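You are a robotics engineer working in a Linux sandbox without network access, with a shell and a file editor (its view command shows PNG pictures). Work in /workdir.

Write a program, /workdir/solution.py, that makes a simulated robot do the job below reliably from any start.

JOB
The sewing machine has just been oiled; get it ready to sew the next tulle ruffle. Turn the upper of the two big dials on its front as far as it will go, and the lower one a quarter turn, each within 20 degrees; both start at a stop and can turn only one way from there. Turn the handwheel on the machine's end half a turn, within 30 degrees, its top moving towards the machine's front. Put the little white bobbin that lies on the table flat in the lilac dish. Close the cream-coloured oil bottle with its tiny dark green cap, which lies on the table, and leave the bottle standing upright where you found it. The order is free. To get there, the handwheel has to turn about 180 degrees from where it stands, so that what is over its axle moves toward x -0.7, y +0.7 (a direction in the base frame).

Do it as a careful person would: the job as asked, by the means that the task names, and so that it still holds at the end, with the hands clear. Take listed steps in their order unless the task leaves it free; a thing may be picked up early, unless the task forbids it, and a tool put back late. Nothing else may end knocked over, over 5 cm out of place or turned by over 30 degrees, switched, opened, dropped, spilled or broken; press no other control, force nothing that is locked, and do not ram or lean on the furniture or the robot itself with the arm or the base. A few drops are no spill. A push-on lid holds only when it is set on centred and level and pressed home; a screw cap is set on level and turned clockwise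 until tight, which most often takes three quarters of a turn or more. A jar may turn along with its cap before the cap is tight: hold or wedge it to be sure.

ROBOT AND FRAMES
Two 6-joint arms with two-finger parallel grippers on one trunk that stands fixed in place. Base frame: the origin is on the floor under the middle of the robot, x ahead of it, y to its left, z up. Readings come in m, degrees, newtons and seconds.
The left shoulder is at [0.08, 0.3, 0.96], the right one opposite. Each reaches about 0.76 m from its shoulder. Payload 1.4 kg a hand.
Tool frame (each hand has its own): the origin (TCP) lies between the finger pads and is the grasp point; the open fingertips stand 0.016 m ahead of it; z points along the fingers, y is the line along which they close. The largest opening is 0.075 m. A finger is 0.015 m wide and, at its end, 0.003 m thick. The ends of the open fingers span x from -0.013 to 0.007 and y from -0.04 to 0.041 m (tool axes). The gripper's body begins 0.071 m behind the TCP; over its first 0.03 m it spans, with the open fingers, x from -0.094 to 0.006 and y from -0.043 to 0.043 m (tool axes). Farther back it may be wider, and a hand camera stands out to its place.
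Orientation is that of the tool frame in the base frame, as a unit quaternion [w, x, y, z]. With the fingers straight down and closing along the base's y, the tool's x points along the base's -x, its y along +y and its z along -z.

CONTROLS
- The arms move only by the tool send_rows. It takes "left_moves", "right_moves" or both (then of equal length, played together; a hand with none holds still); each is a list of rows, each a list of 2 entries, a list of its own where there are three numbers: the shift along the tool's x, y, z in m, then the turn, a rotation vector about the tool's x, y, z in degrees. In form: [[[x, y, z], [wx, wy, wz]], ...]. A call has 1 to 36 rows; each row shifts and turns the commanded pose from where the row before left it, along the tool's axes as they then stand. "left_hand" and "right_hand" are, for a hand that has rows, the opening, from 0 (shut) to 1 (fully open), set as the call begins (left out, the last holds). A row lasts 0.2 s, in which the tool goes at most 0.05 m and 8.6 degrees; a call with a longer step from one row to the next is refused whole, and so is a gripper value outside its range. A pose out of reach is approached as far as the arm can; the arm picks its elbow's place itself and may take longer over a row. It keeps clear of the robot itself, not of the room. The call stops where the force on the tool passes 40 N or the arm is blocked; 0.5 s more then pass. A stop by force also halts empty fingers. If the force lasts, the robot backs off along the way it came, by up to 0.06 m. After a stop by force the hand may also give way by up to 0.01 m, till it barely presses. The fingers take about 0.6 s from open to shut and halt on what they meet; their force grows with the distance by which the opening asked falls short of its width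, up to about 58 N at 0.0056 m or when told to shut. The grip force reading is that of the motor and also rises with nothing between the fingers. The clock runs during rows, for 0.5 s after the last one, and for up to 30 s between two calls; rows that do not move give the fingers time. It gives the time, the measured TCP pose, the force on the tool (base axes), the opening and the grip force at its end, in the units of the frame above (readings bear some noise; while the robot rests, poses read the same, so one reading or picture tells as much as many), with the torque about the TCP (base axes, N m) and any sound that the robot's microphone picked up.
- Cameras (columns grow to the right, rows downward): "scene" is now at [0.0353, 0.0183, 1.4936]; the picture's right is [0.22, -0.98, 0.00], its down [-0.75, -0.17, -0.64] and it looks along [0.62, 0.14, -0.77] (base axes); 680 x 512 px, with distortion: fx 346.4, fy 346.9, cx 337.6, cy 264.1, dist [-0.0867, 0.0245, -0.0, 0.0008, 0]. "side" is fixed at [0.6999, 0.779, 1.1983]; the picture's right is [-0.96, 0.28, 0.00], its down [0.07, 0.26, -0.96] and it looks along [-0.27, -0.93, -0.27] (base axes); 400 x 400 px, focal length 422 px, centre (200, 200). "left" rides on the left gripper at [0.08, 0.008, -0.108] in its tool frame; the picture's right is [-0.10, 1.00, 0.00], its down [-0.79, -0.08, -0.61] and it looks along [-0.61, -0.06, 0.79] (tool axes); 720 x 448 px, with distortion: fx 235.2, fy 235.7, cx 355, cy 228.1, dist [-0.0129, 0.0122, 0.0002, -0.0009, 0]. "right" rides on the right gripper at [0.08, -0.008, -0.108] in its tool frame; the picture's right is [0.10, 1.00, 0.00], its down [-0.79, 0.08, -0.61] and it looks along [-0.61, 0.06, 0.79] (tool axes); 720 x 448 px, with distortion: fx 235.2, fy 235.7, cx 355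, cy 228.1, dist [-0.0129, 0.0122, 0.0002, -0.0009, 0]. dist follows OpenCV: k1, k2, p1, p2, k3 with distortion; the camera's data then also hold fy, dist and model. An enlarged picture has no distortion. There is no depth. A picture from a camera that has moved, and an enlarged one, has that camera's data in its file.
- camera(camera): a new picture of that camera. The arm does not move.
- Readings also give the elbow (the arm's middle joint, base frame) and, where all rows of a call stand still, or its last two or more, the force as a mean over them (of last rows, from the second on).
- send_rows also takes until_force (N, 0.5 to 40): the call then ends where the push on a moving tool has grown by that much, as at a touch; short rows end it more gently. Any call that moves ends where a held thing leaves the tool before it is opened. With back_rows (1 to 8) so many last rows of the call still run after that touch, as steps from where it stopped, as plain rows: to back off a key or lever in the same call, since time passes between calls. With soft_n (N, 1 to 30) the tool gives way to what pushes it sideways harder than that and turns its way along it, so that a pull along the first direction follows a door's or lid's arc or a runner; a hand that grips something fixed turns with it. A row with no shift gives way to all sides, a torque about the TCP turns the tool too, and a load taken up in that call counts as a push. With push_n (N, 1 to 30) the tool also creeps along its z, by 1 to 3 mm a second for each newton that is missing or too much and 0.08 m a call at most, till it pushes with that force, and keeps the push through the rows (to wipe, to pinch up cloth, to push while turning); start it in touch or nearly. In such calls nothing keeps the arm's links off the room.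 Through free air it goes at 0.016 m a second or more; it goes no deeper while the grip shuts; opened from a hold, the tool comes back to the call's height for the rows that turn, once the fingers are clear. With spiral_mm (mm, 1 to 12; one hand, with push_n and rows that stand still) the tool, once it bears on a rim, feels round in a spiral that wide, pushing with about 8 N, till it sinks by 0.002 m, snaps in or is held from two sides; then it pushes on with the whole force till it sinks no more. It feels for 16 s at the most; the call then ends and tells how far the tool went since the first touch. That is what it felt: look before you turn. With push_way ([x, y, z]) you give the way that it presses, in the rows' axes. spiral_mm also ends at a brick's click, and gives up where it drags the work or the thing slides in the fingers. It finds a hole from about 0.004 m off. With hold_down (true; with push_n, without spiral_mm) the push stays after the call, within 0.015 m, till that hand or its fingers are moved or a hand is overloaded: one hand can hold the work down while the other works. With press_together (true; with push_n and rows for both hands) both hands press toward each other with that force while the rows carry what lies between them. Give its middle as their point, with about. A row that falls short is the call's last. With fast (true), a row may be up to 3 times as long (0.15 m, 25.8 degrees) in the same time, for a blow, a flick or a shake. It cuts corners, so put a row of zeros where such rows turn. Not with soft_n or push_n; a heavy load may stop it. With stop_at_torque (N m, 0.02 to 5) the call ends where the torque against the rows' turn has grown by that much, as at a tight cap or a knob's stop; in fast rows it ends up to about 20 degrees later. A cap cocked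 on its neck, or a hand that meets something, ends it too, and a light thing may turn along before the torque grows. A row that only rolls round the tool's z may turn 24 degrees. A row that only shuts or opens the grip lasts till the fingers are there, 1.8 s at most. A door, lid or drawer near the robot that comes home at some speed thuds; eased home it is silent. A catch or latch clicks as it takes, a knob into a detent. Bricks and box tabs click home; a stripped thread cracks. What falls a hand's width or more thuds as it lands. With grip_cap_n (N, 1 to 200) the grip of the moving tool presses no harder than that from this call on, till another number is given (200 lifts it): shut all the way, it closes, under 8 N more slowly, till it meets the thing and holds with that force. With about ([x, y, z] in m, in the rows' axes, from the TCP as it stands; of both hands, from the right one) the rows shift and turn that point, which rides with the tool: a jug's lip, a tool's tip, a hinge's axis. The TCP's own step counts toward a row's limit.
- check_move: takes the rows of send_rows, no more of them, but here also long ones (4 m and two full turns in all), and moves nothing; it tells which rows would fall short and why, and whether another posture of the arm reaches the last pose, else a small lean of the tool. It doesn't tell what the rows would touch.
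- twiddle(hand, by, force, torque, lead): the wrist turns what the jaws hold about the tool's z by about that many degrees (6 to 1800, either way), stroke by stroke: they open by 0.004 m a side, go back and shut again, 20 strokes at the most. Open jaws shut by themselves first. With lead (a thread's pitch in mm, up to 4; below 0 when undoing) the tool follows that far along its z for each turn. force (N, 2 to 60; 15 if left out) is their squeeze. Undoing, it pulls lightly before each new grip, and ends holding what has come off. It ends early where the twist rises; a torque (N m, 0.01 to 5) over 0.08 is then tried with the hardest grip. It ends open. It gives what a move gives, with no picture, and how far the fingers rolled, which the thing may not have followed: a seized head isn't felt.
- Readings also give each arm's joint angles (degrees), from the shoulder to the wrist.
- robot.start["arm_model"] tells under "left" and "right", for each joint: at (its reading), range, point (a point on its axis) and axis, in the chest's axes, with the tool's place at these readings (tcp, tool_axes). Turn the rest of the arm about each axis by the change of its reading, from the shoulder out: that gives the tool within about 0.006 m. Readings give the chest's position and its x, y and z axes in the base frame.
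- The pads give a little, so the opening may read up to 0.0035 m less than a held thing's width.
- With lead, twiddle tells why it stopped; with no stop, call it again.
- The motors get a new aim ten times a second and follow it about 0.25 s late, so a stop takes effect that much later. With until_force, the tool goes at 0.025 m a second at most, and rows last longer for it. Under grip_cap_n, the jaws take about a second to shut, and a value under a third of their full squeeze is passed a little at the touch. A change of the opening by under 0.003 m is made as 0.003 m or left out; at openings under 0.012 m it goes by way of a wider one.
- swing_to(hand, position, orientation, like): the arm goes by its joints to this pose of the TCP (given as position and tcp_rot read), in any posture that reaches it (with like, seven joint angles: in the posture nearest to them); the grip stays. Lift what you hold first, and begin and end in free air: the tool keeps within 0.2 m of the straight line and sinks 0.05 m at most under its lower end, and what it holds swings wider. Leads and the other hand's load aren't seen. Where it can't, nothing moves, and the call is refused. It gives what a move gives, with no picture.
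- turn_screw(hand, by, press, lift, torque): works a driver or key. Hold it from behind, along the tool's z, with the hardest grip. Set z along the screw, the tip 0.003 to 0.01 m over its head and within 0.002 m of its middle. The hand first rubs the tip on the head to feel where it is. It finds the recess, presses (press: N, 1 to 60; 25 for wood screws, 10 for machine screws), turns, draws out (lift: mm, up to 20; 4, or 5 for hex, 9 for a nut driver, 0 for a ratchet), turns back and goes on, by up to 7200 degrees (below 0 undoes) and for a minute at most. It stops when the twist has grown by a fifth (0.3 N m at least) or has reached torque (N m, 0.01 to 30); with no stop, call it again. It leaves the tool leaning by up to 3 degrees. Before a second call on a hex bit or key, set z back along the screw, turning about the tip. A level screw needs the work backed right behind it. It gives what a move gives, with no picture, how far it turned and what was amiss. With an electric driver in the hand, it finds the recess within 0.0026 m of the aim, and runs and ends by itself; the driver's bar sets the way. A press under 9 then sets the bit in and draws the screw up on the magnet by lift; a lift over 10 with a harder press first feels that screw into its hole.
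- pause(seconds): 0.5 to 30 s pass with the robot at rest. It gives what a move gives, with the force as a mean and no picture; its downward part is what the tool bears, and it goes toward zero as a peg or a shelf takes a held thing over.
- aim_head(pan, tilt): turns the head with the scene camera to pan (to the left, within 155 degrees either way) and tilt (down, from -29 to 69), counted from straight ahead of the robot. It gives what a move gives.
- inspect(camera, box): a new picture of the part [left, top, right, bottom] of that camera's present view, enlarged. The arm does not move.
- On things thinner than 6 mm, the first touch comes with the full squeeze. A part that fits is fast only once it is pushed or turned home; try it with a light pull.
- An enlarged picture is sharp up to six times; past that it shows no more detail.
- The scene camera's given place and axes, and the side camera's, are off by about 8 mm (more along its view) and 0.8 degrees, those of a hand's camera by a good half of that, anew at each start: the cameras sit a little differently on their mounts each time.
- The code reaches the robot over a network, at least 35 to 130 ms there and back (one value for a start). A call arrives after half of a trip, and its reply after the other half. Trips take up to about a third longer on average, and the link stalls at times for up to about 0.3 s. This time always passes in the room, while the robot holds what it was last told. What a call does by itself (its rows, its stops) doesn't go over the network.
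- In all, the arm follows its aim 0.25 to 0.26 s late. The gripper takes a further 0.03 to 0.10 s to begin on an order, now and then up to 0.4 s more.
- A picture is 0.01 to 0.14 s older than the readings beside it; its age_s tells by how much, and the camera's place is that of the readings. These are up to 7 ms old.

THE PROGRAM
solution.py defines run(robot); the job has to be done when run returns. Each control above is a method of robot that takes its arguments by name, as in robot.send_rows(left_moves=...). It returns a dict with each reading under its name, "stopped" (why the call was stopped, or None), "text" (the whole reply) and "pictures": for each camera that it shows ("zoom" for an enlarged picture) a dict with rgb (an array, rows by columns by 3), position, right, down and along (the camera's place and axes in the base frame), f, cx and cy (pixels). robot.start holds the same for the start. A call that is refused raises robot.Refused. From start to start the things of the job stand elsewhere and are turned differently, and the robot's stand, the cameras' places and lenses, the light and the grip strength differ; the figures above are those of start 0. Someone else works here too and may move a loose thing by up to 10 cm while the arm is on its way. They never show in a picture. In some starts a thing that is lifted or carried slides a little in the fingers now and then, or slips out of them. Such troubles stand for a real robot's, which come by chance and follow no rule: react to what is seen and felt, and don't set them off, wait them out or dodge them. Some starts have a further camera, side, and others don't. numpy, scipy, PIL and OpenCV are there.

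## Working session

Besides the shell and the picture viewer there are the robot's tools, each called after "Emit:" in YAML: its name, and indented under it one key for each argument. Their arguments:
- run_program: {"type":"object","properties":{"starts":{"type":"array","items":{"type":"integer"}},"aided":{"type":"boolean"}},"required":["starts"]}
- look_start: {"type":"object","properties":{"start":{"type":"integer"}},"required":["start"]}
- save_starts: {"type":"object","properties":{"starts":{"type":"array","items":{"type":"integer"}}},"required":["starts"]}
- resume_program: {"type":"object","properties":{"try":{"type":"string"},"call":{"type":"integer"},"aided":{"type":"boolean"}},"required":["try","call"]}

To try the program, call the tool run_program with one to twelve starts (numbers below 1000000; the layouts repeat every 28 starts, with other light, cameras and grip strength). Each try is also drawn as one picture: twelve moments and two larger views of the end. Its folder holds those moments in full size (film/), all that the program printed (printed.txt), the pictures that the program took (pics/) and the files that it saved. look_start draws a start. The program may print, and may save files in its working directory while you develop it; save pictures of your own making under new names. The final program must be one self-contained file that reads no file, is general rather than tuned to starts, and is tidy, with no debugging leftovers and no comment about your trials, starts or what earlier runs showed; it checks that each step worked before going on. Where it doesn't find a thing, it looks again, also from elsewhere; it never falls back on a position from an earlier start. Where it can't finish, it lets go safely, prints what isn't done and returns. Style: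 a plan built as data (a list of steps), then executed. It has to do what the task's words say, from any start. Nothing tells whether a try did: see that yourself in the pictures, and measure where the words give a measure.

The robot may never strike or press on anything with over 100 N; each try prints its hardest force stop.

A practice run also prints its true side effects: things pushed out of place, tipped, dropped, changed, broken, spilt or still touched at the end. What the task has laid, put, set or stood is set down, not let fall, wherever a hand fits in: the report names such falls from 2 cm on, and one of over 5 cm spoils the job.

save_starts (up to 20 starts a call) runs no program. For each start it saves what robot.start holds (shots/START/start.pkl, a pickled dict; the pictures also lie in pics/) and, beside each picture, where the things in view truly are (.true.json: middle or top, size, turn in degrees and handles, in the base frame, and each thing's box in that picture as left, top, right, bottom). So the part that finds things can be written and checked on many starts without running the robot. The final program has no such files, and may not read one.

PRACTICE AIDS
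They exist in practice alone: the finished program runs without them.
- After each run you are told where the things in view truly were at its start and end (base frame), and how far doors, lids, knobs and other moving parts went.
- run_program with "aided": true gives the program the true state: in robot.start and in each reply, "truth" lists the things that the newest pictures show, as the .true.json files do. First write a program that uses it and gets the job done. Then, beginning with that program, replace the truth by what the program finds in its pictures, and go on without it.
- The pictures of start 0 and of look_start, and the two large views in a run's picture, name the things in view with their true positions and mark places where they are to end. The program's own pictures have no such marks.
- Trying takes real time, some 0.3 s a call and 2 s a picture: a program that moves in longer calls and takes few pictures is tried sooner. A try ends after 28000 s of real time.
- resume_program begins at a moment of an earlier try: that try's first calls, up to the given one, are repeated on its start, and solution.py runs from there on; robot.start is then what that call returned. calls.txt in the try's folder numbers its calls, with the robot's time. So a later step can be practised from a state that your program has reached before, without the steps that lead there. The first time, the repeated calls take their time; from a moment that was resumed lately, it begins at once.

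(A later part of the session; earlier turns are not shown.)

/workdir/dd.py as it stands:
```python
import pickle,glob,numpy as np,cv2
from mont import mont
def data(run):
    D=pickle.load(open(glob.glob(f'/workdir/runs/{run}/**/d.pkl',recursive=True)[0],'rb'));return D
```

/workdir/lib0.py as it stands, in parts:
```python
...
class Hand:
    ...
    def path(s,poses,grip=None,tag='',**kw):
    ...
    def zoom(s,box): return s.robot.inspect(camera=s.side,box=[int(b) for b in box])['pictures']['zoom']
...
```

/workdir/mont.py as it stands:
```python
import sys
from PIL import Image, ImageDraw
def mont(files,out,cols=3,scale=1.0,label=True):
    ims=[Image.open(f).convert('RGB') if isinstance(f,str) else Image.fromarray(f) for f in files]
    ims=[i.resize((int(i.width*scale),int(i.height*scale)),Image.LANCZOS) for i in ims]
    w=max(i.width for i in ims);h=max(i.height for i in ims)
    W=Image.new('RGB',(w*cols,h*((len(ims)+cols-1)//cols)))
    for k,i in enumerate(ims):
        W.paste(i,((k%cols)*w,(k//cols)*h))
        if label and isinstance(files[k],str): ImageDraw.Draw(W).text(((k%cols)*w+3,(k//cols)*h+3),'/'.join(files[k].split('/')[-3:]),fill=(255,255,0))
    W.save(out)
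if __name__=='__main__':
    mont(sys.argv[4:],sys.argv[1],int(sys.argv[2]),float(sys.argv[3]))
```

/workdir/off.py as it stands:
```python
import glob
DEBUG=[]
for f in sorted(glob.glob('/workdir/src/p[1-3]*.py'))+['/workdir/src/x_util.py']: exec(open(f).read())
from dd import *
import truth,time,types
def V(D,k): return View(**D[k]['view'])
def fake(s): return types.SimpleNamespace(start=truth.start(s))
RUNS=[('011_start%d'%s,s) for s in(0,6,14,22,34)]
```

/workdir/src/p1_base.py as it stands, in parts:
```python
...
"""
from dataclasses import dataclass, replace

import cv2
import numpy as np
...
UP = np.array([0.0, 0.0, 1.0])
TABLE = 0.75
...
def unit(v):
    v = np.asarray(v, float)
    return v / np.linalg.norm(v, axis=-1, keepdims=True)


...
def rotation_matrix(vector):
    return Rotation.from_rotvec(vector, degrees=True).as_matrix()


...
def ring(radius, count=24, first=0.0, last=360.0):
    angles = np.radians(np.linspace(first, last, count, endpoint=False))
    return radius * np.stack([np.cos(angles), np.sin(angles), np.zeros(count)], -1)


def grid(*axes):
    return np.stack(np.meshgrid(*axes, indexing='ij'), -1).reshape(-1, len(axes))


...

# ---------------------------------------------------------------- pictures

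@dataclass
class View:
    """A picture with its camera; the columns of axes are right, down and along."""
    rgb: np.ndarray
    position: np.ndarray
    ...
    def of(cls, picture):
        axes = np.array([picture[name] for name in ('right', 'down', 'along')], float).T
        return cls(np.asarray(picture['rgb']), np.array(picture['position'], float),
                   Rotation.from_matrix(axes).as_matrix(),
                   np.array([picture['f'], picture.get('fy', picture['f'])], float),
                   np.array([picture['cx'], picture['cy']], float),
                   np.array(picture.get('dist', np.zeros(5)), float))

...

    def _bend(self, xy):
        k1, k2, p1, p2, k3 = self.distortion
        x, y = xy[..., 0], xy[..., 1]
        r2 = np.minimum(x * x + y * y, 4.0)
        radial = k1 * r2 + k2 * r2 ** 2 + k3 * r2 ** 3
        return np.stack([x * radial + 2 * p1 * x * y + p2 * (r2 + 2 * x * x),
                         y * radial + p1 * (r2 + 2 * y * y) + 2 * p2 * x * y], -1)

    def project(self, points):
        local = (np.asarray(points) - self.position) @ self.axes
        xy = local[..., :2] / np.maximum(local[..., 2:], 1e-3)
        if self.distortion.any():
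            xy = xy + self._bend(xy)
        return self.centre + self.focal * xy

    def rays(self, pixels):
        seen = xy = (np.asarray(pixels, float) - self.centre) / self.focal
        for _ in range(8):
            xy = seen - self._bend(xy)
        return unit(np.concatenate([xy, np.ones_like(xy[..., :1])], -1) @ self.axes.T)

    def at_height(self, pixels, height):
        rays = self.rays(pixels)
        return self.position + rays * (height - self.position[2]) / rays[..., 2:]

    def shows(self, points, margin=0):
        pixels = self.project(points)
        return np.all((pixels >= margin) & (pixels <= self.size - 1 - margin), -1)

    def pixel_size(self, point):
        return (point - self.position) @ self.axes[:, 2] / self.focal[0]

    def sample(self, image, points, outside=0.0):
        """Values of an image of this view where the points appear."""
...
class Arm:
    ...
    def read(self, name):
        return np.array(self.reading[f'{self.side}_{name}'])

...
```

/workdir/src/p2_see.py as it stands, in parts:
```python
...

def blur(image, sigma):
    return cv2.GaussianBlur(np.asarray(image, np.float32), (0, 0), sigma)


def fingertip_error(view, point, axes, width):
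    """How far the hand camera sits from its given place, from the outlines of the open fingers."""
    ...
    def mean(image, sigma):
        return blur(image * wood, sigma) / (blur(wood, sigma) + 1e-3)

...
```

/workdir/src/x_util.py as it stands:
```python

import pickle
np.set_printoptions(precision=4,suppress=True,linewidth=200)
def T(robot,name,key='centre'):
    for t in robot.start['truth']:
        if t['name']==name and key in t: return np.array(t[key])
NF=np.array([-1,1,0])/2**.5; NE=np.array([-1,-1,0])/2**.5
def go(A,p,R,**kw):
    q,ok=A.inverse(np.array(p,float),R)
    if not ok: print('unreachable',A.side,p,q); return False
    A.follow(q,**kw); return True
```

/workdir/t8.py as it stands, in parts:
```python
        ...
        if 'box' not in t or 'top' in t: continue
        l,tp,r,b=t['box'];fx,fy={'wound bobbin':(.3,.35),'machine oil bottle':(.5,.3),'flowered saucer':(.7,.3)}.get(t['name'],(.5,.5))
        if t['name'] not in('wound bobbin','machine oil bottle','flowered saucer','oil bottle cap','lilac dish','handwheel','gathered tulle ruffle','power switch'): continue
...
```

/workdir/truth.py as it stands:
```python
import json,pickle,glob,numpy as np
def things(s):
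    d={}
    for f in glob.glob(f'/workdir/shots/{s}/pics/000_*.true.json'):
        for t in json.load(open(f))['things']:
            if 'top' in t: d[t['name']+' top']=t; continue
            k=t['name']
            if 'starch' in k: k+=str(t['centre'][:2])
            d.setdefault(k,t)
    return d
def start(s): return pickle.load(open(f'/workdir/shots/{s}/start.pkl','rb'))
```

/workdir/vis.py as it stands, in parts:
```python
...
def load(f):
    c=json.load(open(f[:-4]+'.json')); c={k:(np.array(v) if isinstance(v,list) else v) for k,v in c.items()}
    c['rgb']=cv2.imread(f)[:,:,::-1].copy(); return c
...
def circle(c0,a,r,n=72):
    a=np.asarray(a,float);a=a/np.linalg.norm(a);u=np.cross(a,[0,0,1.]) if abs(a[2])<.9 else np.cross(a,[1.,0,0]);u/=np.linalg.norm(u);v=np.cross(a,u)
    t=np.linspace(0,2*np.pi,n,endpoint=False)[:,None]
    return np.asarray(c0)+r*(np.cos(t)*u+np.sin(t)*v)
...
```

View /workdir/pics/m.png

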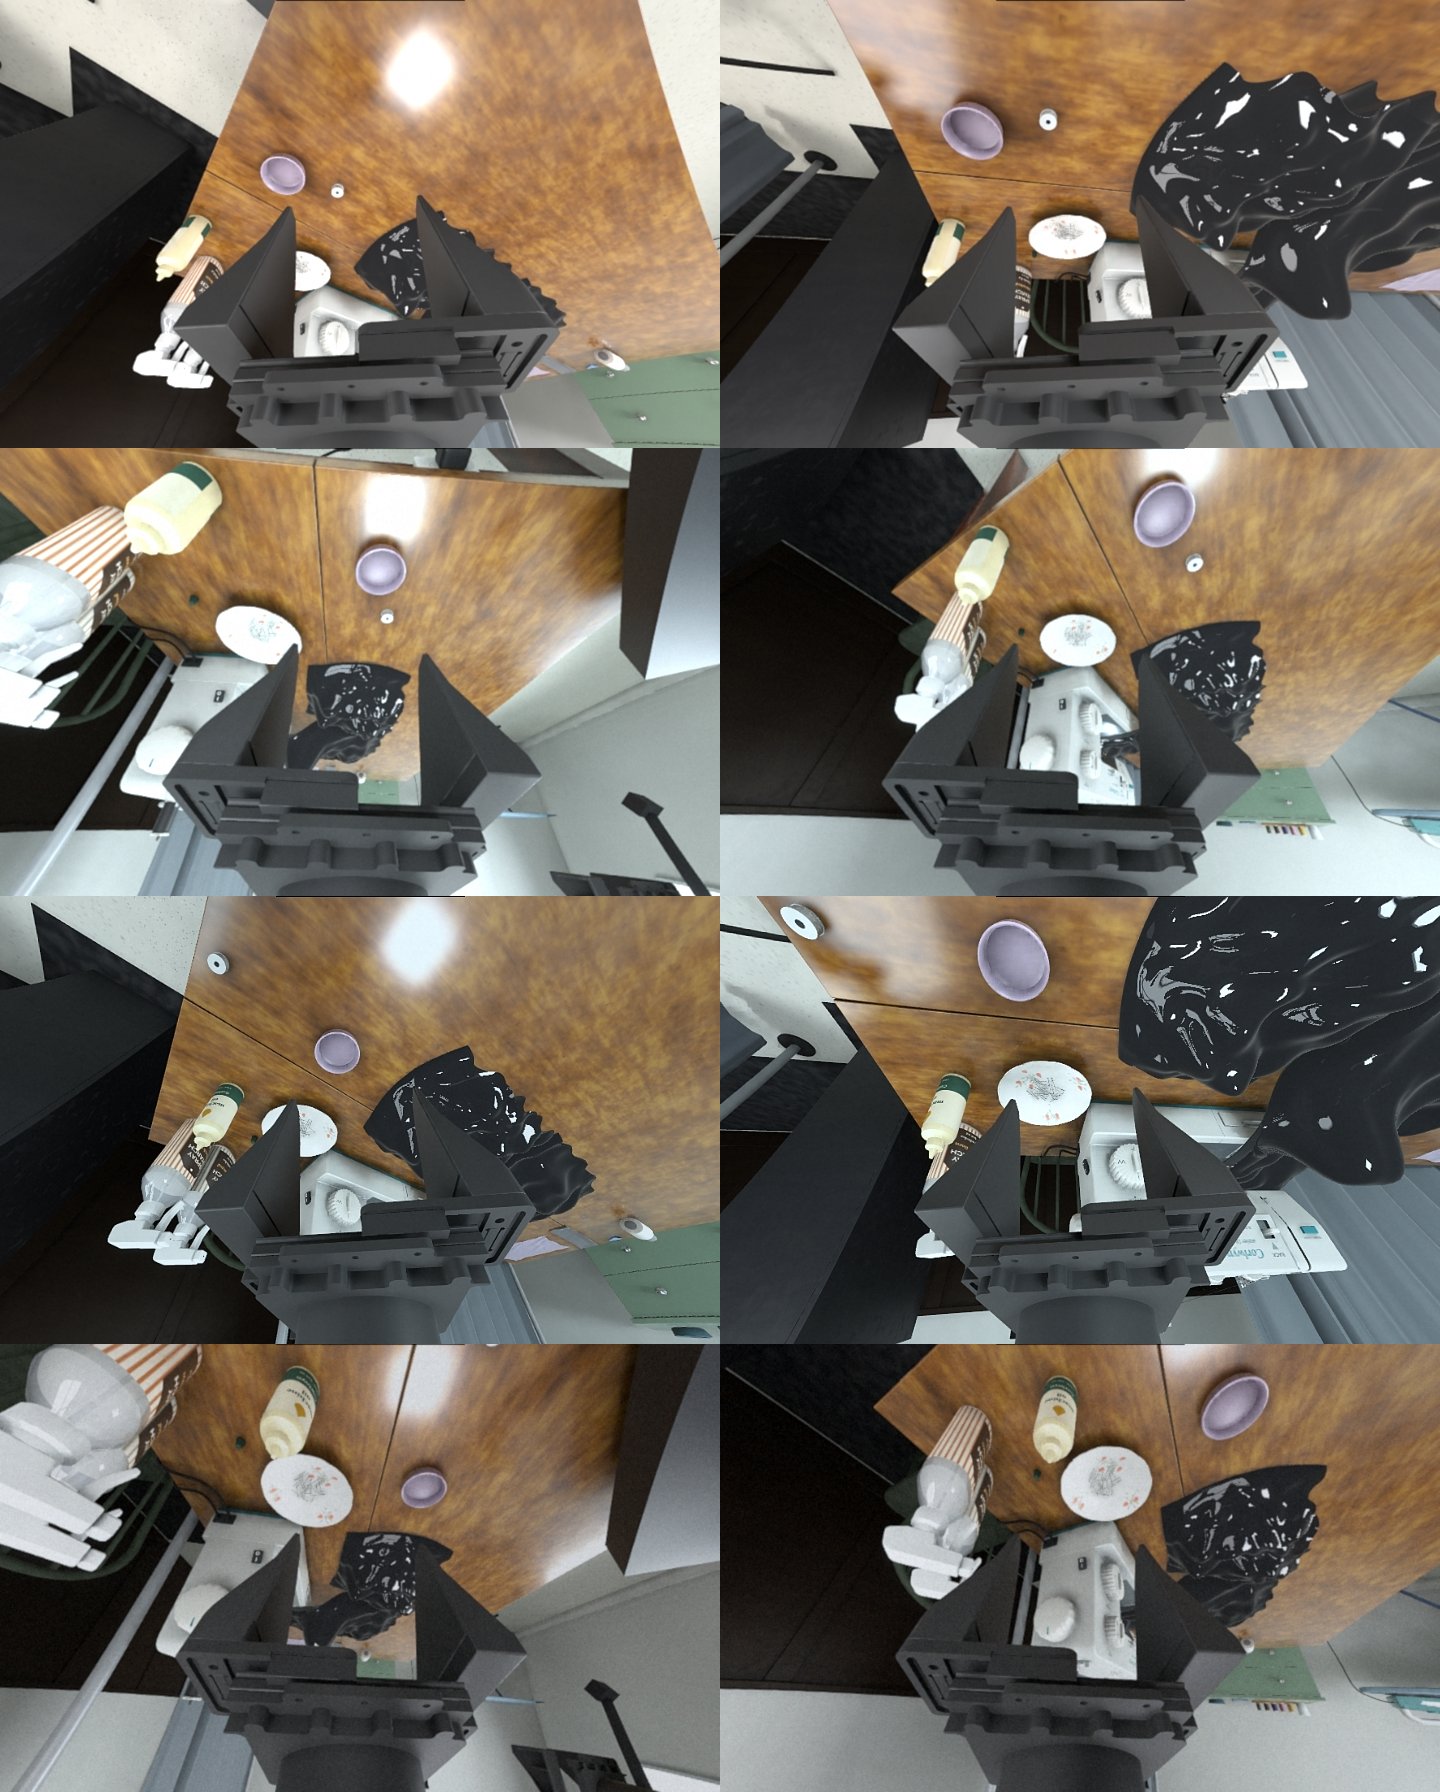

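```bash
cd /workdir && cat > m3.py <<'E'
from off import *
fs=['runs/007_start0/pics/%s.png'%n for n in('007_zoom','021_zoom','022_zoom','023_zoom','028_zoom','029_zoom')]+['runs/005_start0/pics/%s.png'%n for n in('026_zoom','028_zoom','036_zoom')]
import os
fs=[f for f in fs if os.path.exists(f)]
print(fs)
for r in ('003','004','005','006','007'): print(r,sorted(os.path.basename(f) for f in glob.glob(f'runs/{r}_start0/pics/*zoom.png')))
E
python3 m3.py
```

```text
['runs/007_start0/pics/029_zoom.png', 'runs/005_start0/pics/028_zoom.png']
003 ['001_zoom.png', '002_zoom.png', '003_zoom.png', '004_zoom.png', '005_zoom.png', '006_zoom.png', '007_zoom.png', '008_zoom.png']
004 ['005_zoom.png', '009_zoom.png', '012_zoom.png', '014_zoom.png', '018_zoom.png', '026_zoom.png', '028_zoom.png', '030_zoom.png', '036_zoom.png', '038_zoom.png']
005 ['003_zoom.png', '007_zoom.png', '010_zoom.png', '012_zoom.png', '021_zoom.png', '022_zoom.png', '023_zoom.png', '028_zoom.png', '029_zoom.png', '071_zoom.png', '081_zoom.png', '082_zoom.png', '090_zoom.png']
006 []
007 ['002_zoom.png', '005_zoom.png', '009_zoom.png', '029_zoom.png']
```

```bash
cd /workdir && python3 mont.py pics/m.png 4 0.55 runs/004_start0/pics/{014,026,028,036}_zoom.png runs/005_start0/pics/{003,007,021,022,023,028,029,071,081,082,090}_zoom.png runs/007_start0/pics/029_zoom.png
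```

```text
(no output)
```

View /workdir/pics/m.png

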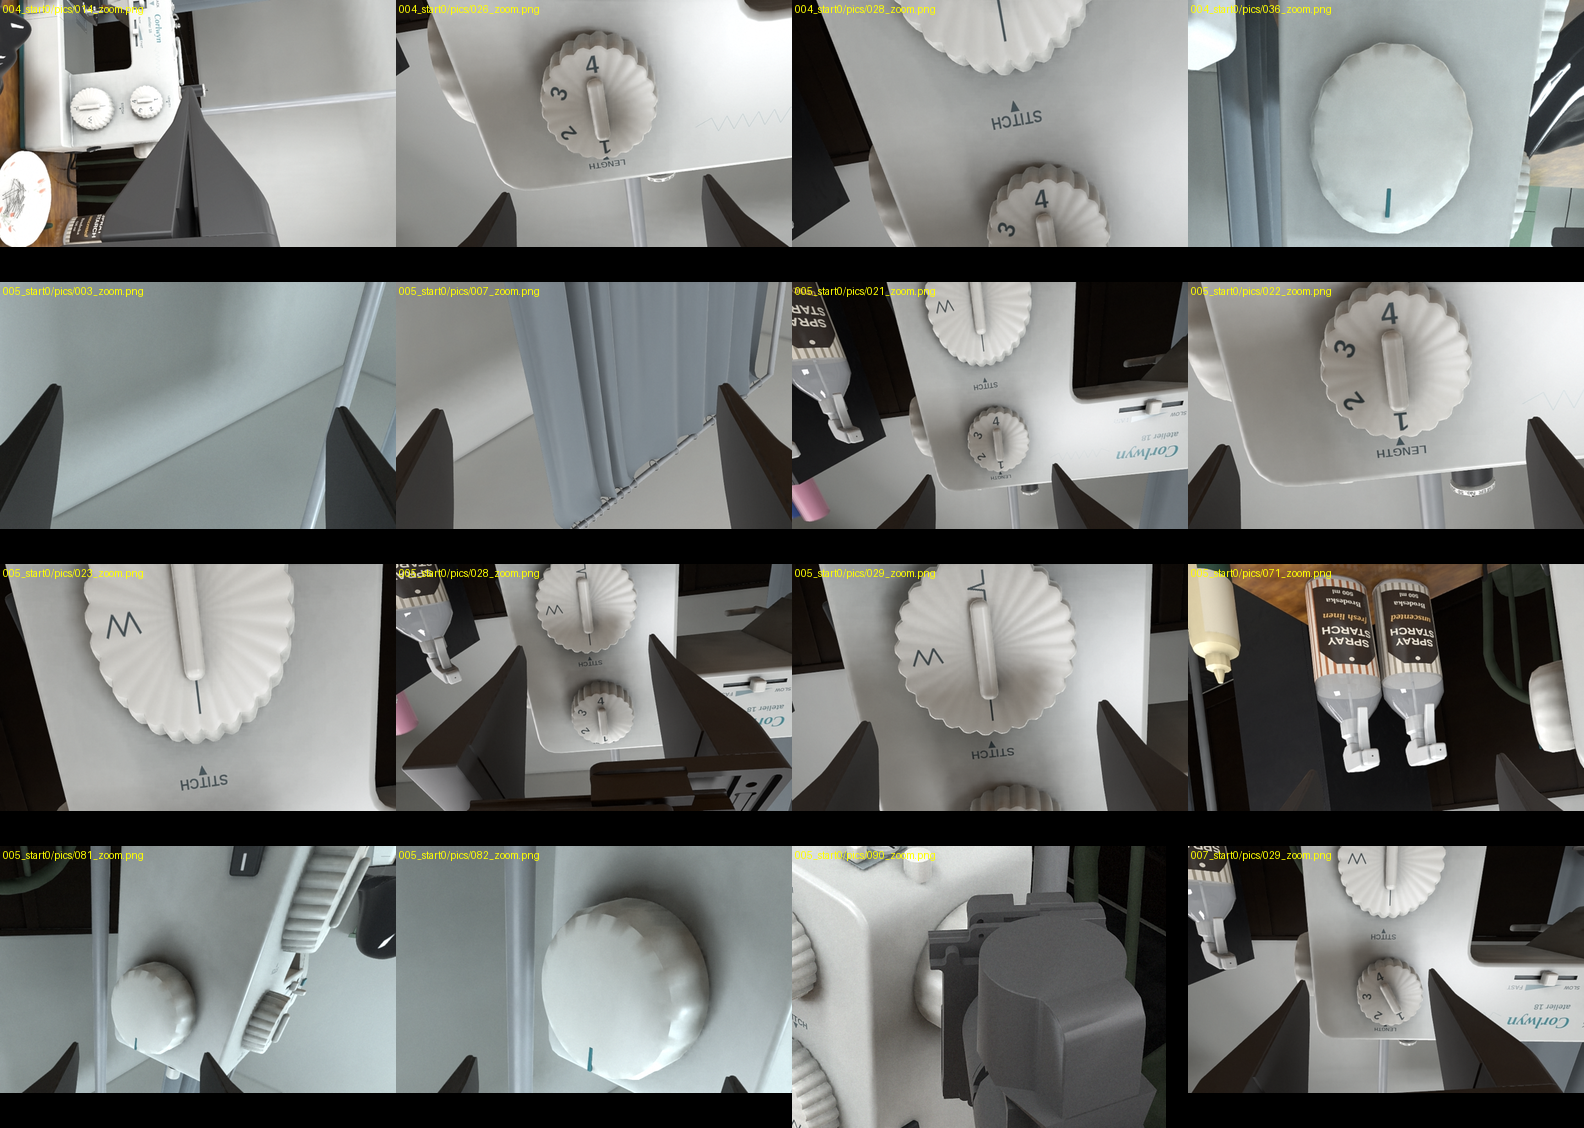

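```bash
cd /workdir && cat > src/p3_things.py <<'E'


# ---------------------------------------------------------------- round things

@dataclass(frozen=True)
class Colour:
    """Ranges of coolness, pinkness and lightness, as logarithms relative to the table's wood."""
    coolness: tuple
    pinkness: tuple
    lightness: tuple

    def likeness(self, view):
        low, high = np.array([self.coolness, self.pinkness, self.lightness], np.float32).T
        depth = np.minimum(view.tones - low, high - view.tones) / np.float32([0.16, 0.1, 0.25])
        return np.clip(depth.min(-1) + 0.5, 0, 1)


WOOD = Colour((-0.6, 0.35), (-0.2, 0.3), (-1.2, 0.8))
WHITE = Colour((0.5, 1.1), (-0.08, 0.26), (0.1, 2.0))
LILAC = Colour((0.5, 1.2), (0.21, 0.7), (-0.5, 0.9))
CREAM = Colour((0.25, 0.68), (-0.25, 0.1), (0.15, 2.0))
GREEN = Colour((0.35, 1.3), (-1.0, -0.1), (-1.8, -0.2))
BLACK = Colour((0.4, 1.3), (-0.1, 0.4), (-3.0, -0.3))


@dataclass(frozen=True)
class Shape:
    """A round thing: its colour and its radius at some heights over its foot."""
    name: str
    colour: Colour
    profile: tuple

    @cached_property
    def edge(self):
        """Its outline as a loop, in axes towards the viewer, sideways and along the thing."""
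        radii, heights = np.array(self.profile).T
        step = radii.max() / 4
        levels = np.arange(heights[0] + step / 2, heights[-1], step)
        side = np.stack([0 * levels, np.interp(levels, heights, radii), levels], -1)
        return np.vstack([ring(radii[0], 12, -82.5, 97.5) + heights[0] * UP, side,
                          ring(radii[-1], 12, 97.5, 277.5) + heights[-1] * UP, side[::-1] * [1, -1, 1]])

    @property
    def radius(self):
        return max(radius for radius, _ in self.profile)

    @property
    def middle(self):
        return (self.profile[0][1] + self.profile[-1][1]) / 2

    def outline(self, foot, axis, eye):
        """Points and outward normals of the outline, for any array of places."""
        sight = unit(eye - foot - self.middle * axis)
        side = unit(np.cross(axis, sight))
        near = np.cross(side, axis) * np.sign(np.sum(sight * axis, -1, keepdims=True))
        points = foot[..., None, :] + self.edge @ np.stack(np.broadcast_arrays(near, side, axis), -2)
        tangents = np.roll(points, -1, -2) - np.roll(points, 1, -2)
        return points, unit(np.cross(tangents, sight[..., None, :]))


BOBBIN = Shape('bobbin', WHITE, ((0.0101, 0.0), (0.0101, 0.0118)))
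DISH = Shape('dish', LILAC, ((0.034, 0.021), (0.034, 0.021)))
SAUCER = Shape('saucer', WHITE, ((0.073, 0.027), (0.073, 0.027)))
BOTTLE = Shape('oil bottle', CREAM, ((0.0215, 0.0), (0.0215, 0.102)))
CAP = Shape('cap', GREEN, ((0.007, 0.0), (0.0045, 0.015)))


def contrast(view, shape, feet, axis=UP, ground=WOOD):
    """How well a shape stands out from the ground at each of some places, from 0 to 1."""
    like, around = shape.colour.likeness(view), ground.likeness(view)
    points, normals = shape.outline(feet, axis, view.position)
    gap = normals * max(0.3 * shape.radius, 1.5 * view.pixel_size(feet.reshape(-1, 3).mean(0)))
    inside = view.sample(like, points - gap)
    outside = view.sample((1 - like) * (0.4 + 0.6 * around), points + gap, 0.4)
    return (inside * outside).mean(-1)


def search(view, shape, near, reach, height=TABLE, ground=WOOD):
    """The likeliest place of a shape's foot within reach of a point, and its contrast."""
    stride = max(int(0.2 * shape.radius / view.pixel_size(near)), 1)
    pixels = np.argwhere(shape.colour.likeness(view)[::stride, ::stride] > 0.3)[:, ::-1] * stride
    feet = view.at_height(pixels, height + shape.middle) - shape.middle * UP
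    feet = feet[np.linalg.norm((feet - near)[:, :2], axis=1) < reach]
    if not len(feet):
        return None, 0.0
    scores = np.concatenate([contrast(view, shape, part, ground=ground)
                             for part in np.array_split(feet, len(feet) // 4000 + 1)])
    return feet[scores.argmax()], scores.max()


def strongest_edges(view, points, normals, reach):
    """Pixels of the sharpest change of colour across an outline, and how sharp it is."""
    steps = np.linspace(-reach, reach, 25)
    colours = view.sample(view.smooth, points[:, None] + steps[:, None] * normals[:, None], np.nan)
    slopes = np.nan_to_num(np.linalg.norm(colours[:, 2:] - colours[:, :-2], axis=-1))
    peaks = np.maximum(slopes - 0.7 * slopes.max(1, keepdims=True), 0)
    peaks *= np.abs(np.arange(23) - slopes.argmax(1)[:, None]) <= 3
    shifts = peaks @ steps[1:-1] / (peaks.sum(1) + 1e-9)
    return view.project(points + shifts[:, None] * normals), slopes.max(1)


def trace(views, shape, foot, axis=UP, freedom=(10, 10, 0, 0), reaches=(0.004, 0.002, 0.001), hidden=None):
    """Fit a shape to the edges in some views; freedom is in mm along x, y and z and degrees of tilt.

    Returns the foot, the axis and the share of the outline that lies on an edge.
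    """
    scale = np.array(freedom, float)[[0, 1, 2, 3, 3, 3]]

    def pose(x):
        return foot + x[:3] * scale[:3] / 1000, rotation_matrix(x[3:] * scale[3:]) @ axis

    def misses(x):
        return np.concatenate([np.sum((view.project(shape.outline(*pose(x), view.position)[0][seen]) - pixels) * ways, -1)
                               for view, seen, pixels, ways in matches])

    x = np.zeros(6)
    for reach in reaches:
        matches = []
        for view in views:
            points, normals = shape.outline(*pose(x), view.position)
            pixel = view.pixel_size(points.mean(0))
            pixels, sharpness = strongest_edges(view, points, normals, max(reach, 2 * pixel))
            seen = view.shows(points, 3) & (sharpness > 0.15 * np.percentile(sharpness, 80))
            if hidden:
                seen &= ~hidden(view, points)
            ways = unit(view.project(points + 1e-4 * normals) - view.project(points)) * pixel / max(reach / 3, pixel)
            matches.append((view, seen, pixels[seen], ways[seen]))
        x = least_squares(lambda x: np.r_[misses(x), x / 2], x, loss='cauchy').x
    return (*pose(x), np.sum(np.abs(misses(x)) < 1.5) / (len(views) * len(shape.edge)))
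E
python3 - <<'E'
import re
p='/workdir/src/p1_base.py';s=open(p).read()
s=s.replace("from dataclasses import dataclass, replace\n","from dataclasses import dataclass, replace\nfrom functools import cached_property\n")
s=s.replace('''    def _bend(self, xy):''','''    @cached_property
    def smooth(self):
        return blur(self.rgb, 0.7)

    @cached_property
    def tones(self):
        """Coolness, pinkness and lightness of each pixel, as logarithms relative to the table's wood."""
        pixels = self.smooth[::3, ::3].reshape(-1, 3) + 4
        red, green, blue = pixels.T
        wood = pixels[(red > 1.2 * green) & (green > 1.2 * blue) & (red > 40)]
        if len(wood) < 300:
            wood = np.percentile(pixels, 90, axis=0, keepdims=True) * [0.68, 0.5, 0.325]
        relative = np.log((self.smooth + 4) / np.median(wood, 0))
        return (relative @ [[-1, 1, 0], [0, -2, 1], [1, 1, 0]]).astype(np.float32)

    def _bend(self, xy):''')
s=s.replace('''# ---------------------------------------------------------------- pictures
''','''# ---------------------------------------------------------------- pictures

def blur(image, sigma):
    return cv2.GaussianBlur(np.asarray(image, np.float32), (0, 0), sigma)

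''')
open(p,'w').write(s)
p='/workdir/src/p2_see.py';s=open(p).read()
s=s.replace('''def blur(image, sigma):
    return cv2.GaussianBlur(np.asarray(image, np.float32), (0, 0), sigma)


''','')
open(p,'w').write(s)
E
cat > off.py <<'E'
import glob
DEBUG=[]
for f in sorted(glob.glob('/workdir/src/p[1-9]*.py'))+['/workdir/src/x_util.py']: exec(compile(open(f).read(),f,'exec'))
from dd import *
import truth,time,types,json
def V(D,k): return View(**{a:b for a,b in D[k]['view'].items() if a in View.__dataclass_fields__})
def fake(s): return types.SimpleNamespace(start=truth.start(s))
RUNS=[('011_start%d'%s,s) for s in(0,6,14,22,34,27)]
def pic(path):
    d=json.load(open(path[:-4]+'.json'));d['rgb']=cv2.imread(path)[...,::-1].copy();return View.of(d)
def draw(v,pts,col=(255,0,0),im=None,k=1):
    im=cv2.resize(v.rgb,None,fx=k,fy=k,interpolation=cv2.INTER_CUBIC) if im is None else im
    for u in (v.project(pts).reshape(-1,2)+.5)*k-.5: cv2.circle(im,(int(round(u[0])),int(round(u[1]))),1,col,-1)
    return im
def crop(v,im,p,span,k=1,size=260):
    u=(v.project(p)+.5)*k-.5;h=span/2/v.pixel_size(p)*k
    M=np.array([[size/2/h,0,size/2-u[0]*size/2/h],[0,size/2/h,size/2-u[1]*size/2/h]]);return cv2.warpAffine(im,M,(size,size),flags=cv2.INTER_CUBIC)
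E
cat > t9.py <<'E'
from off import *
ims=[]
N={'bobbin':'wound bobbin','dish':'lilac dish','saucer':'flowered saucer','oil bottle':'machine oil bottle','cap':'oil bottle cap'}
for run,s in RUNS[:5]:
    D=data(run);T=truth.things(s)
    for sh,k in((BOBBIN,'table'),(BOBBIN,'bobz'),(DISH,'table'),(SAUCER,'scene'),(BOTTLE,'oilz'),(CAP,'capz')):
        v=V(D,k);t=time.time();f,sc=search(v,sh,np.array([.42,.1,.75]),.4)
        if f is None: print(run,sh.name,'none');continue
        f2,ax,q=trace([v],sh,f);tr=np.array(T[N[sh.name]]['centre'])
        print(s,sh.name,k,'score %.2f q %.2f'%(sc,q),((f-tr)[:2]*1000).round(1),((f2-tr)[:2]*1000).round(1),round(time.time()-t,2))
        kk=3;ims.append(crop(v,draw(v,sh.outline(f2,UP,v.position)[0],k=kk),f2+sh.middle*UP,max(3.2*sh.radius,2.6*sh.middle if sh is BOTTLE else 0),kk))
mont(ims,'pics/m.png',6)
E
python3 t9.py
```

```text
0 bobbin table score 0.98 q 1.00 [ 0.6 -3. ] [ 2.2 -2.9] 1.52
0 bobbin bobz score 0.98 q 1.00 [-0.4 -4.2] [ 2.1 -3.3] 0.09
0 dish table score 1.00 q 0.92 [ 1.  -6.1] [-0.8 -4.1] 0.11
0 saucer scene score 0.89 q 0.42 [-16.8 -14.6] [-17.9 -18.3] 0.1
0 oil bottle oilz score 0.55 q 0.58 [-8.1 -7. ] [ -1.8 -10.4] 0.13
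0 cap capz score 0.62 q 1.00 [  0.2 -11.7] [  1.9 -11.5] 0.09
6 bobbin table score 0.98 q 0.97 [ 5.9 15.6] [ 5.6 14.8] 1.6
6 bobbin bobz score 0.96 q 0.94 [ 2.8 14.5] [ 5.4 14.4] 0.11
6 dish table score 1.00 q 1.00 [ 3.2 15.7] [ 5.9 15.2] 0.09
6 saucer scene score 0.88 q 0.96 [-1.6  6. ] [ 7.  16.1] 0.12
6 oil bottle oilz score 0.42 q 0.65 [ 5.  19.6] [ 7.4 14.3] 0.13
6 cap capz score 0.58 q 0.98 [ 6.1 14.5] [ 7.1 15.2] 0.1
14 bobbin table score 0.44 q 0.68 [ 456.  -148.4] [ 458.2 -149.8] 1.2
14 bobbin bobz score 0.46 q 0.88 [5.7 7.7] [2.3 8.8] 0.16
14 dish table score 0.99 q 0.83 [-2.9  8.6] [3.9 8.2] 0.09
14 saucer scene score 0.89 q 1.00 [-10.9  12.7] [-0.4  6. ] 0.09
14 oil bottle oilz score 0.72 q 0.63 [2.4 8.9] [0.1 6.6] 0.1
14 cap capz score 0.62 q 0.93 [-4.6  5. ] [-4.  5.] 0.21
22 bobbin table score 0.94 q 0.94 [-3.3 -1.5] [-0.7 -2. ] 1.17
22 bobbin bobz score 0.87 q 0.97 [-5.2 -1.5] [-2.6 -2.5] 0.15
22 dish table score 1.00 q 1.00 [-2.9 -2.7] [-2.1 -3.4] 0.08
22 saucer scene score 0.87 q 1.00 [-17.2   2.1] [-3.1 -2.5] 0.11
22 oil bottle oilz score 0.33 q 0.37 [ 8.9 -6.2] [13.  -6.8] 0.11
22 cap capz score 0.59 q 1.00 [-3.2 -5.8] [-2.2 -5.7] 0.11
34 bobbin table score 0.92 q 1.00 [ 0.8 -8. ] [ 2.2 -8. ] 1.23
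34 bobbin bobz score 0.93 q 0.97 [-0.5 -7.5] [ 2.  -8.2] 0.1
34 dish table score 1.00 q 1.00 [ 0.  -9.8] [ 2.7 -7. ] 0.09
34 saucer scene score 0.90 q 0.42 [-13.8  -8.6] [-16.1 -11.6] 0.11
34 oil bottle oilz score 0.42 q 0.53 [ 8.  -7.6] [  6.2 -10.9] 0.11
34 cap capz score 0.60 q 1.00 [  4.8 -10.8] [  5.5 -10.5] 0.1
```

View /workdir/pics/m.png

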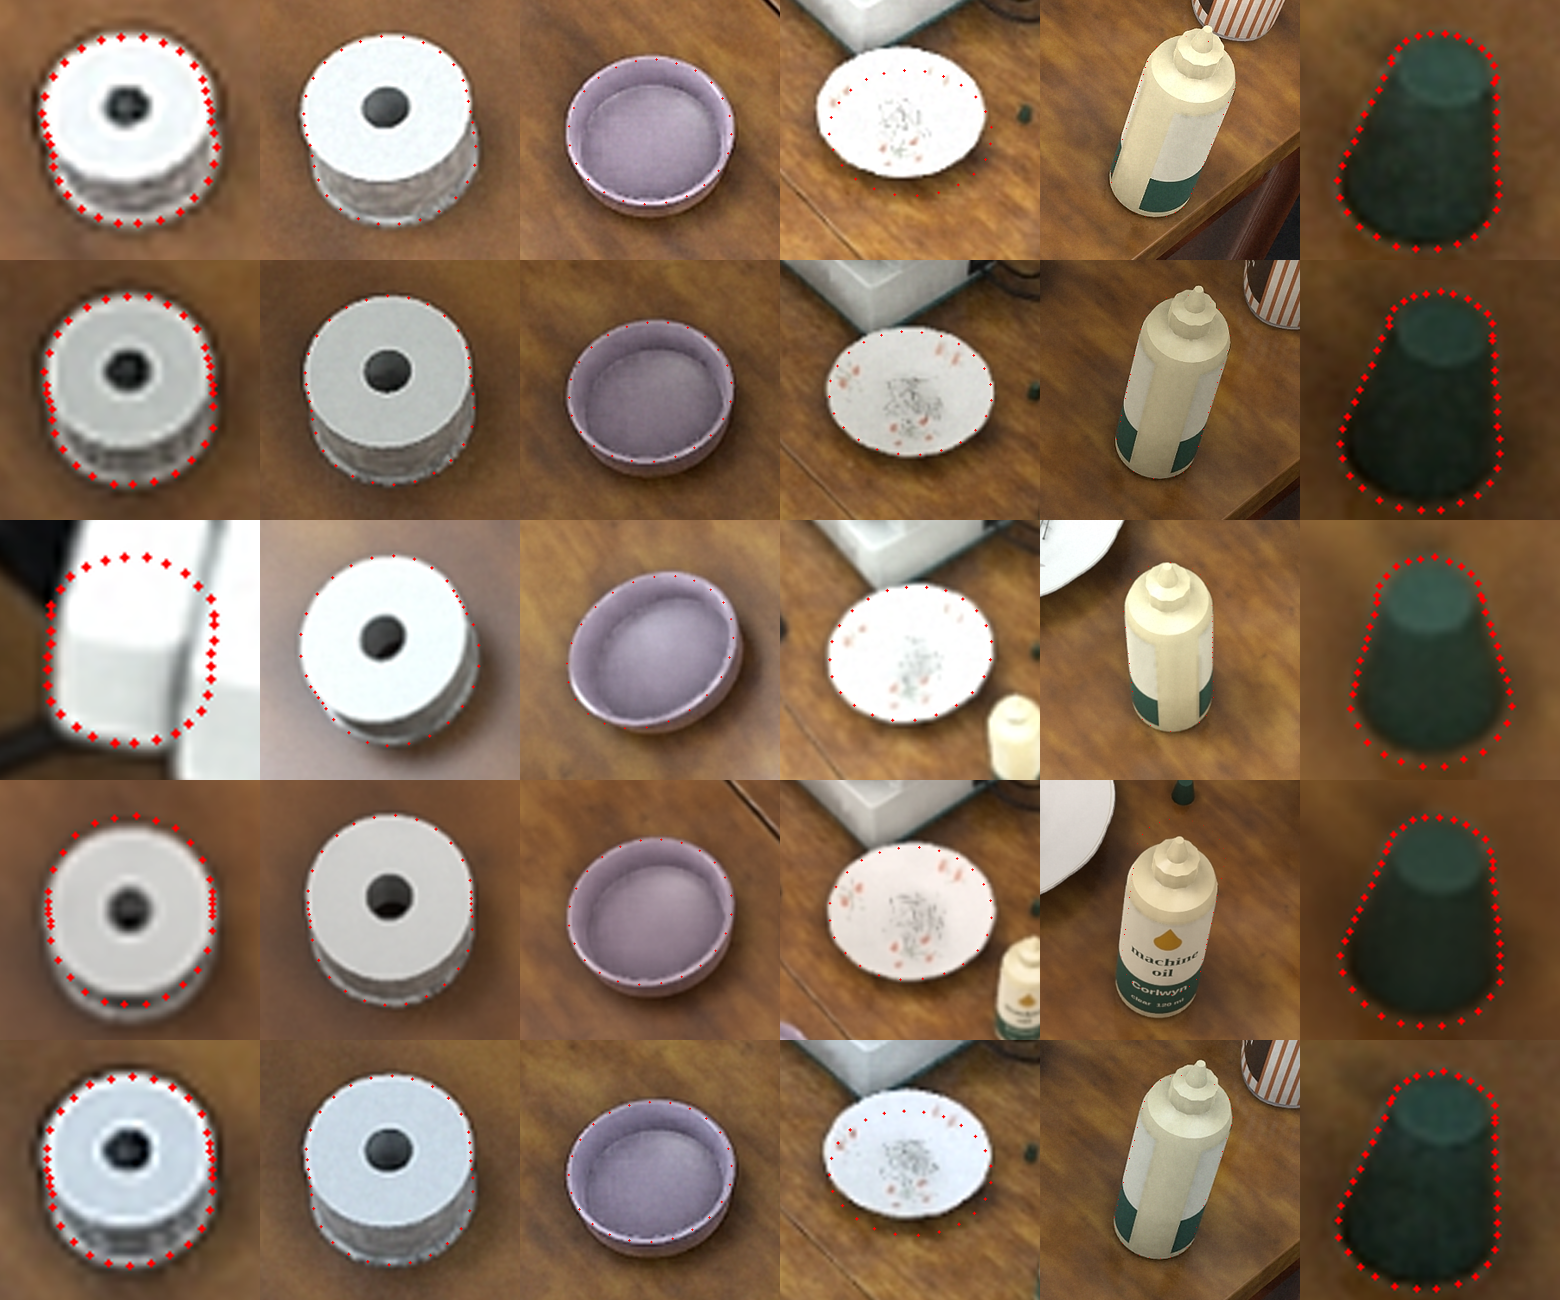

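```bash
cd /workdir && python3 - <<'E'
p='/workdir/src/p3_things.py';s=open(p).read()
s=s.replace('''GREEN = Colour((0.35, 1.3), (-1.0, -0.1), (-1.8, -0.2))
''','''GREEN = Colour((0.35, 1.5), (-1.0, -0.04), (-2.8, 0.1))
DARK = Colour((-3.0, 3.0), (-3.0, 3.0), (-5.0, 0.1))
''')
s=s.replace('''    """A round thing: its colour and its radius at some heights over its foot."""
    name: str
    colour: Colour
    profile: tuple
''','''    """A round thing: its colours, its radius at some heights, and rings that show a telltale colour."""
    name: str
    colours: tuple
    profile: tuple
    telltales: tuple
''')
a=s.index("BOBBIN = Shape");b=s.index("def strongest_edges")
s=s[:a]+'''BOBBIN = Shape('bobbin', (WHITE,), ((0.0101, 0.0), (0.0101, 0.0118)), ((DARK, 0.0005, 0.0118), (WHITE, 0.007, 0.0118)))
DISH = Shape('dish', (LILAC,), ((0.034, 0.021), (0.034, 0.021)), ((LILAC, 0.028, 0.021),))
SAUCER = Shape('saucer', (WHITE,), ((0.073, 0.027), (0.073, 0.027)), ((WHITE, 0.05, 0.027),))
BOTTLE = Shape('oil bottle', (CREAM, WHITE, GREEN), ((0.0215, 0.0), (0.0215, 0.102)),
               ((CREAM, 0.012, 0.108), (GREEN, 0.02, 0.018)))
CAP = Shape('cap', (GREEN,), ((0.007, 0.0), (0.0044, 0.015)), ((GREEN, 0.002, 0.011),))


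def contrast(view, shape, feet, axis=UP, ground=WOOD):
    """How well a shape stands out from the ground at each of some places, from 0 to 1."""
    like = np.max([colour.likeness(view) for colour in shape.colours], 0)
    around = ground.likeness(view)
    apart = np.maximum(around, 0.4 * (1 - like))
    points, normals = shape.outline(feet, axis, view.position)
    gaps = np.maximum(np.array([0.12, 0.35]) * shape.radius, view.pixel_size(feet.reshape(-1, 3).mean(0)))
    return np.mean([view.sample(like * (1 - around / 2), points - gap * normals)
                    * view.sample(apart, points + gap * normals, 0.4) for gap in gaps], (0, -1))


def search(view, shape, near, reach, height=TABLE, ground=WOOD):
    """The likeliest place of an upright shape's foot within reach of a point, and its score."""
    stride = max(int(0.1 * shape.radius / view.pixel_size(near)), 1)
    colour, _, level = shape.telltales[-1 if shape is BOBBIN else 0]
    pixels = grid(*(np.arange(0, size, stride) for size in view.size))
    feet = view.at_height(pixels, height + level) - level * UP
    feet = feet[(np.linalg.norm((feet - near)[:, :2], axis=1) < reach) & (view.rays(pixels)[:, 2] < 0)]
    scores = np.ones(len(feet))
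    for colour, radius, level in shape.telltales:
        seen = view.sample(colour.likeness(view), feet[:, None] + ring(radius, 8) + level * UP).mean(1)
        scores *= np.minimum(seen / (0.2 if shape.radius > radius > 0.9 * shape.radius else 0.8), 1)
        feet, scores = feet[scores > 0.3], scores[scores > 0.3]
    if not len(feet):
        return None, 0.0
    scores *= np.concatenate([contrast(view, shape, part, ground=ground)
                              for part in np.array_split(feet, len(feet) // 4000 + 1)])
    return feet[scores.argmax()], scores.max()


'''+s[b:]
s=s.replace("freedom=(10, 10, 0, 0), reaches=(0.004, 0.002, 0.001), hidden=None","freedom=(10, 10, 0, 0), hidden=None")
s=s.replace("    for reach in reaches:\n","    for reach in np.array([0.3, 0.15, 0.08]) * shape.radius:\n")
s=s.replace("    colour, _, level = shape.telltales[-1 if shape is BOBBIN else 0]\n","    level = shape.telltales[0][2]\n")
open(p,'w').write(s)
E
python3 t9.py
cat > t10.py <<'E'
from off import *
N={'bobbin':'wound bobbin','dish':'lilac dish','saucer':'flowered saucer','oil bottle':'machine oil bottle','cap':'oil bottle cap'}
for s in range(40):
    v=View.of(truth.start(s)['pictures']['scene']);T=truth.things(s);o=''
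    for sh in(DISH,SAUCER,BOTTLE,CAP,BOBBIN):
        f,sc=search(v,sh,np.array([.42,.1,.75]),.4)
        if N[sh.name] not in T: continue
        tr=np.array(T[N[sh.name]]['centre']);o+=' | %s %.2f %4.0f'%(sh.name[:4],sc,-1 if f is None else np.linalg.norm((f-tr)[:2])*1000)
    print(s,o)
E
python3 t10.py
```

```text
0 bobbin table score 0.81 q 1.00 [ 2.  -3.4] [ 2.2 -2.9] 1.01
0 bobbin bobz score 0.95 q 1.00 [ 2.4 -3.2] [ 2.1 -3.3] 0.24
0 dish table score 0.95 q 0.67 [-2.6 -3.5] [-0.8 -4.2] 0.13
0 saucer scene score 0.81 q 0.50 [ 3.3 -5.4] [ 2.8 -9.5] 0.14
0 oil bottle oilz score 0.86 q 0.63 [  3.5 -11.6] [ -1.8 -10.5] 0.17
0 cap capz score 0.89 q 1.00 [  2.1 -11.8] [  2.  -11.5] 0.33
6 bobbin table score 0.86 q 0.97 [ 5.3 15.1] [ 5.6 14.8] 0.77
6 bobbin bobz score 0.95 q 0.97 [ 5.2 14.4] [ 5.4 14.4] 0.24
6 dish table score 0.95 q 1.00 [ 3.2 15.7] [ 5.9 15.2] 0.12
6 saucer scene score 0.78 q 0.75 [ 7.1 13.7] [ 7.  16.2] 0.17
6 oil bottle oilz score 0.69 q 0.73 [ 9.8 12.7] [ 7.3 14.2] 0.16
6 cap capz score 0.85 q 1.00 [ 8. 15.] [ 7.3 15.2] 0.32
14 bobbin table score 0.20 q 0.47 [ 107.6 -172.4] [ 108.2 -172. ] 0.88
14 bobbin bobz score 0.32 q 0.94 [3.9 9.6] [2.2 8.8] 0.3
14 dish table score 0.94 q 1.00 [3.2 7.6] [5.5 7.6] 0.12
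14 saucer scene score 0.87 q 1.00 [0.3 3. ] [-0.2  6. ] 0.19
14 oil bottle oilz score 0.98 q 0.68 [0.8 6.9] [0.  6.5] 0.16
14 cap capz score 0.83 q 1.00 [-3.2  5.1] [-3.8  5. ] 1.25
22 bobbin table score 0.74 q 0.82 [-1.3 -2.3] [-1.3 -2.1] 0.97
22 bobbin bobz score 0.88 q 0.97 [-2.9 -2.2] [-2.6 -2.5] 0.3
22 dish table score 0.97 q 1.00 [-2.7 -5.7] [-2.1 -3.4] 0.12
22 saucer scene score 0.85 q 0.92 [ 0.3 -3.2] [-1.9 -3.1] 0.13
22 oil bottle oilz score 0.85 q 0.65 [ 3.9 -4.7] [ 1.4 -4.4] 0.17
22 cap capz score 0.83 q 1.00 [-1.1 -5.4] [-2.1 -5.7] 0.65
34 bobbin table score 0.78 q 1.00 [ 3.5 -8. ] [ 2.2 -7.9] 0.95
34 bobbin bobz score 0.92 q 0.97 [ 2.  -8.3] [ 2.  -8.2] 0.23
34 dish table score 0.92 q 1.00 [-0.3 -6.8] [ 2.7 -7. ] 0.12
34 saucer scene score 0.81 q 1.00 [ 9.7 -7.1] [ 5.8 -7.2] 0.2
34 oil bottle oilz score 0.69 q 0.60 [ 12.7 -11.9] [  6.3 -11. ] 0.17
34 cap capz score 0.88 q 1.00 [  5.9 -10.3] [  5.6 -10.5] 0.32
0  | dish 0.93    5 | sauc 0.82   11 | oil  0.92   10 | cap 0.44  200 | bobb 0.14  212
1  | dish 0.78    6 | sauc 0.77   10 | oil  0.85   11 | cap 0.43  113 | bobb 0.18  168
2  | dish 0.93   13 | sauc 0.82   10 | oil  0.91    9 | cap 0.39  281 | bobb 0.13  172
3  | dish 0.83   10 | sauc 0.81   19 | oil  0.89   15 | cap 0.41  270 | bobb 0.09   66
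4  | dish 0.88   15 | sauc 0.82   20 | oil  0.92   20 | cap 0.41  208 | bobb 0.44   13
5  | dish 0.67    7 | sauc 0.85   11 | oil  0.91    8 | cap 0.40  161 | bobb 0.14  124
6  | dish 0.93   17 | sauc 0.80   20 | oil  0.85   19 | cap 0.48  155 | bobb 0.44   16
7  | dish 0.81   12 | sauc 0.83   13 | oil  0.93   12 | cap 0.41   12 | bobb 0.10  280
8  | dish 0.91    6 | sauc 0.86    3 | oil  0.94    4 | cap 0.37  224 | bobb 0.14   73
9  | dish 0.82   12 | sauc 0.85   14 | oil  0.94   14 | cap 0.39  223 | bobb 0.13   91
10  | dish 0.85    3 | sauc 0.79    6 | oil  0.72    7 | cap 0.42  152 | bobb 0.12  122
11  | dish 0.94    7 | sauc 0.84    7 | oil  0.92    7 | cap 0.48  124 | bobb 0.16   98
12  | dish 0.81    1 | sauc 0.86    9 | oil  0.87    5 | cap 0.36  216 | bobb 0.08   82
13  | dish 0.72   21 | sauc 0.73   32 | oil  0.70   29 | cap 0.39   84 | bobb 0.17  220
14  | dish 0.73   11 | sauc 0.84   18 | oil  0.54   11 | cap 0.42  153 | bobb 0.12   56
15  | dish 0.69    5 | sauc 0.83    7 | oil  0.92    5 | cap 0.39  185 | bobb 0.13  112
16  | dish 0.96    8 | sauc 0.80   12 | oil  0.88    1 | cap 0.37  256 | bobb 0.13  276
17  | dish 0.93   11 | sauc 0.86   11 | oil  0.78   11 | cap 0.35  149 | bobb 0.15   79
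18  | dish 0.71    4 | sauc 0.87   12 | oil  0.90   10 | cap 0.45  220 | bobb 0.14  193
19  | dish 0.95   11 | sauc 0.80   12 | oil  0.94    9 | cap 0.39  289 | bobb 0.15  147
20  | dish 0.94   10 | sauc 0.81   15 | oil  0.93   11 | cap 0.40  277 | bobb 0.11  142
21  | dish 0.87   15 | sauc 0.85   19 | oil  0.86   11 | cap 0.52   17 | bobb 0.37   13
22  | dish 0.91    4 | sauc 0.84    5 | oil  0.91    3 | cap 0.40  130 | bobb 0.12   45
23  | dish 0.89    4 | sauc 0.81   10 | oil  0.93    8 | cap 0.38  287 | bobb 0.14  137
24  | dish 0.86   15 | sauc 0.77   19 | oil  0.88   16 | cap 0.42  240 | bobb 0.11  442
25  | dish 0.93   10 | sauc 0.85    6 | oil  0.96   12 | cap 0.43    8 | bobb 0.17  111
26  | dish 0.68   14 | sauc 0.86   15 | oil  0.89   13 | cap 0.37  174 | bobb 0.12  100
27  | dish 0.74   12 | oil  0.89   15 | bobb 0.16  441
28  | dish 0.92    7 | sauc 0.82    6 | oil  0.91    1 | cap 0.45  194 | bobb 0.10  238
29  | dish 0.78   12 | sauc 0.75   12 | oil  0.83   10 | cap 0.43  116 | bobb 0.13  179
30  | dish 0.89   12 | sauc 0.86   18 | oil  0.89   13 | cap 0.41  271 | bobb 0.11   61
31  | dish 0.88   15 | sauc 0.82   17 | oil  0.92   15 | cap 0.47  279 | bobb 0.16  136
32  | dish 0.92    7 | sauc 0.79   12 | oil  0.93    9 | cap 0.39  219 | bobb 0.13  379
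33  | dish 0.72    5 | sauc 0.87    1 | oil  0.91    6 | cap 0.40  169 | bobb 0.16  134
34  | dish 0.87    5 | sauc 0.84    6 | oil  0.83   11 | cap 0.58  170 | bobb 0.11  285
35  | dish 0.82   14 | sauc 0.86   18 | oil  0.96   17 | cap 0.46   19 | bobb 0.12  300
36  | dish 0.91    9 | sauc 0.88    4 | oil  0.95    6 | cap 0.49    8 | bobb 0.16   99
37  | dish 0.84    5 | sauc 0.84    7 | oil  0.93    4 | cap 0.46    5 | bobb 0.22    5
38  | dish 0.93    9 | sauc 0.76    5 | oil  0.72   10 | cap 0.40    8 | bobb 0.13  108
39  | dish 0.93    4 | sauc 0.83    8 | oil  0.86    2 | cap 0.42  121 | bobb 0.10  242
```

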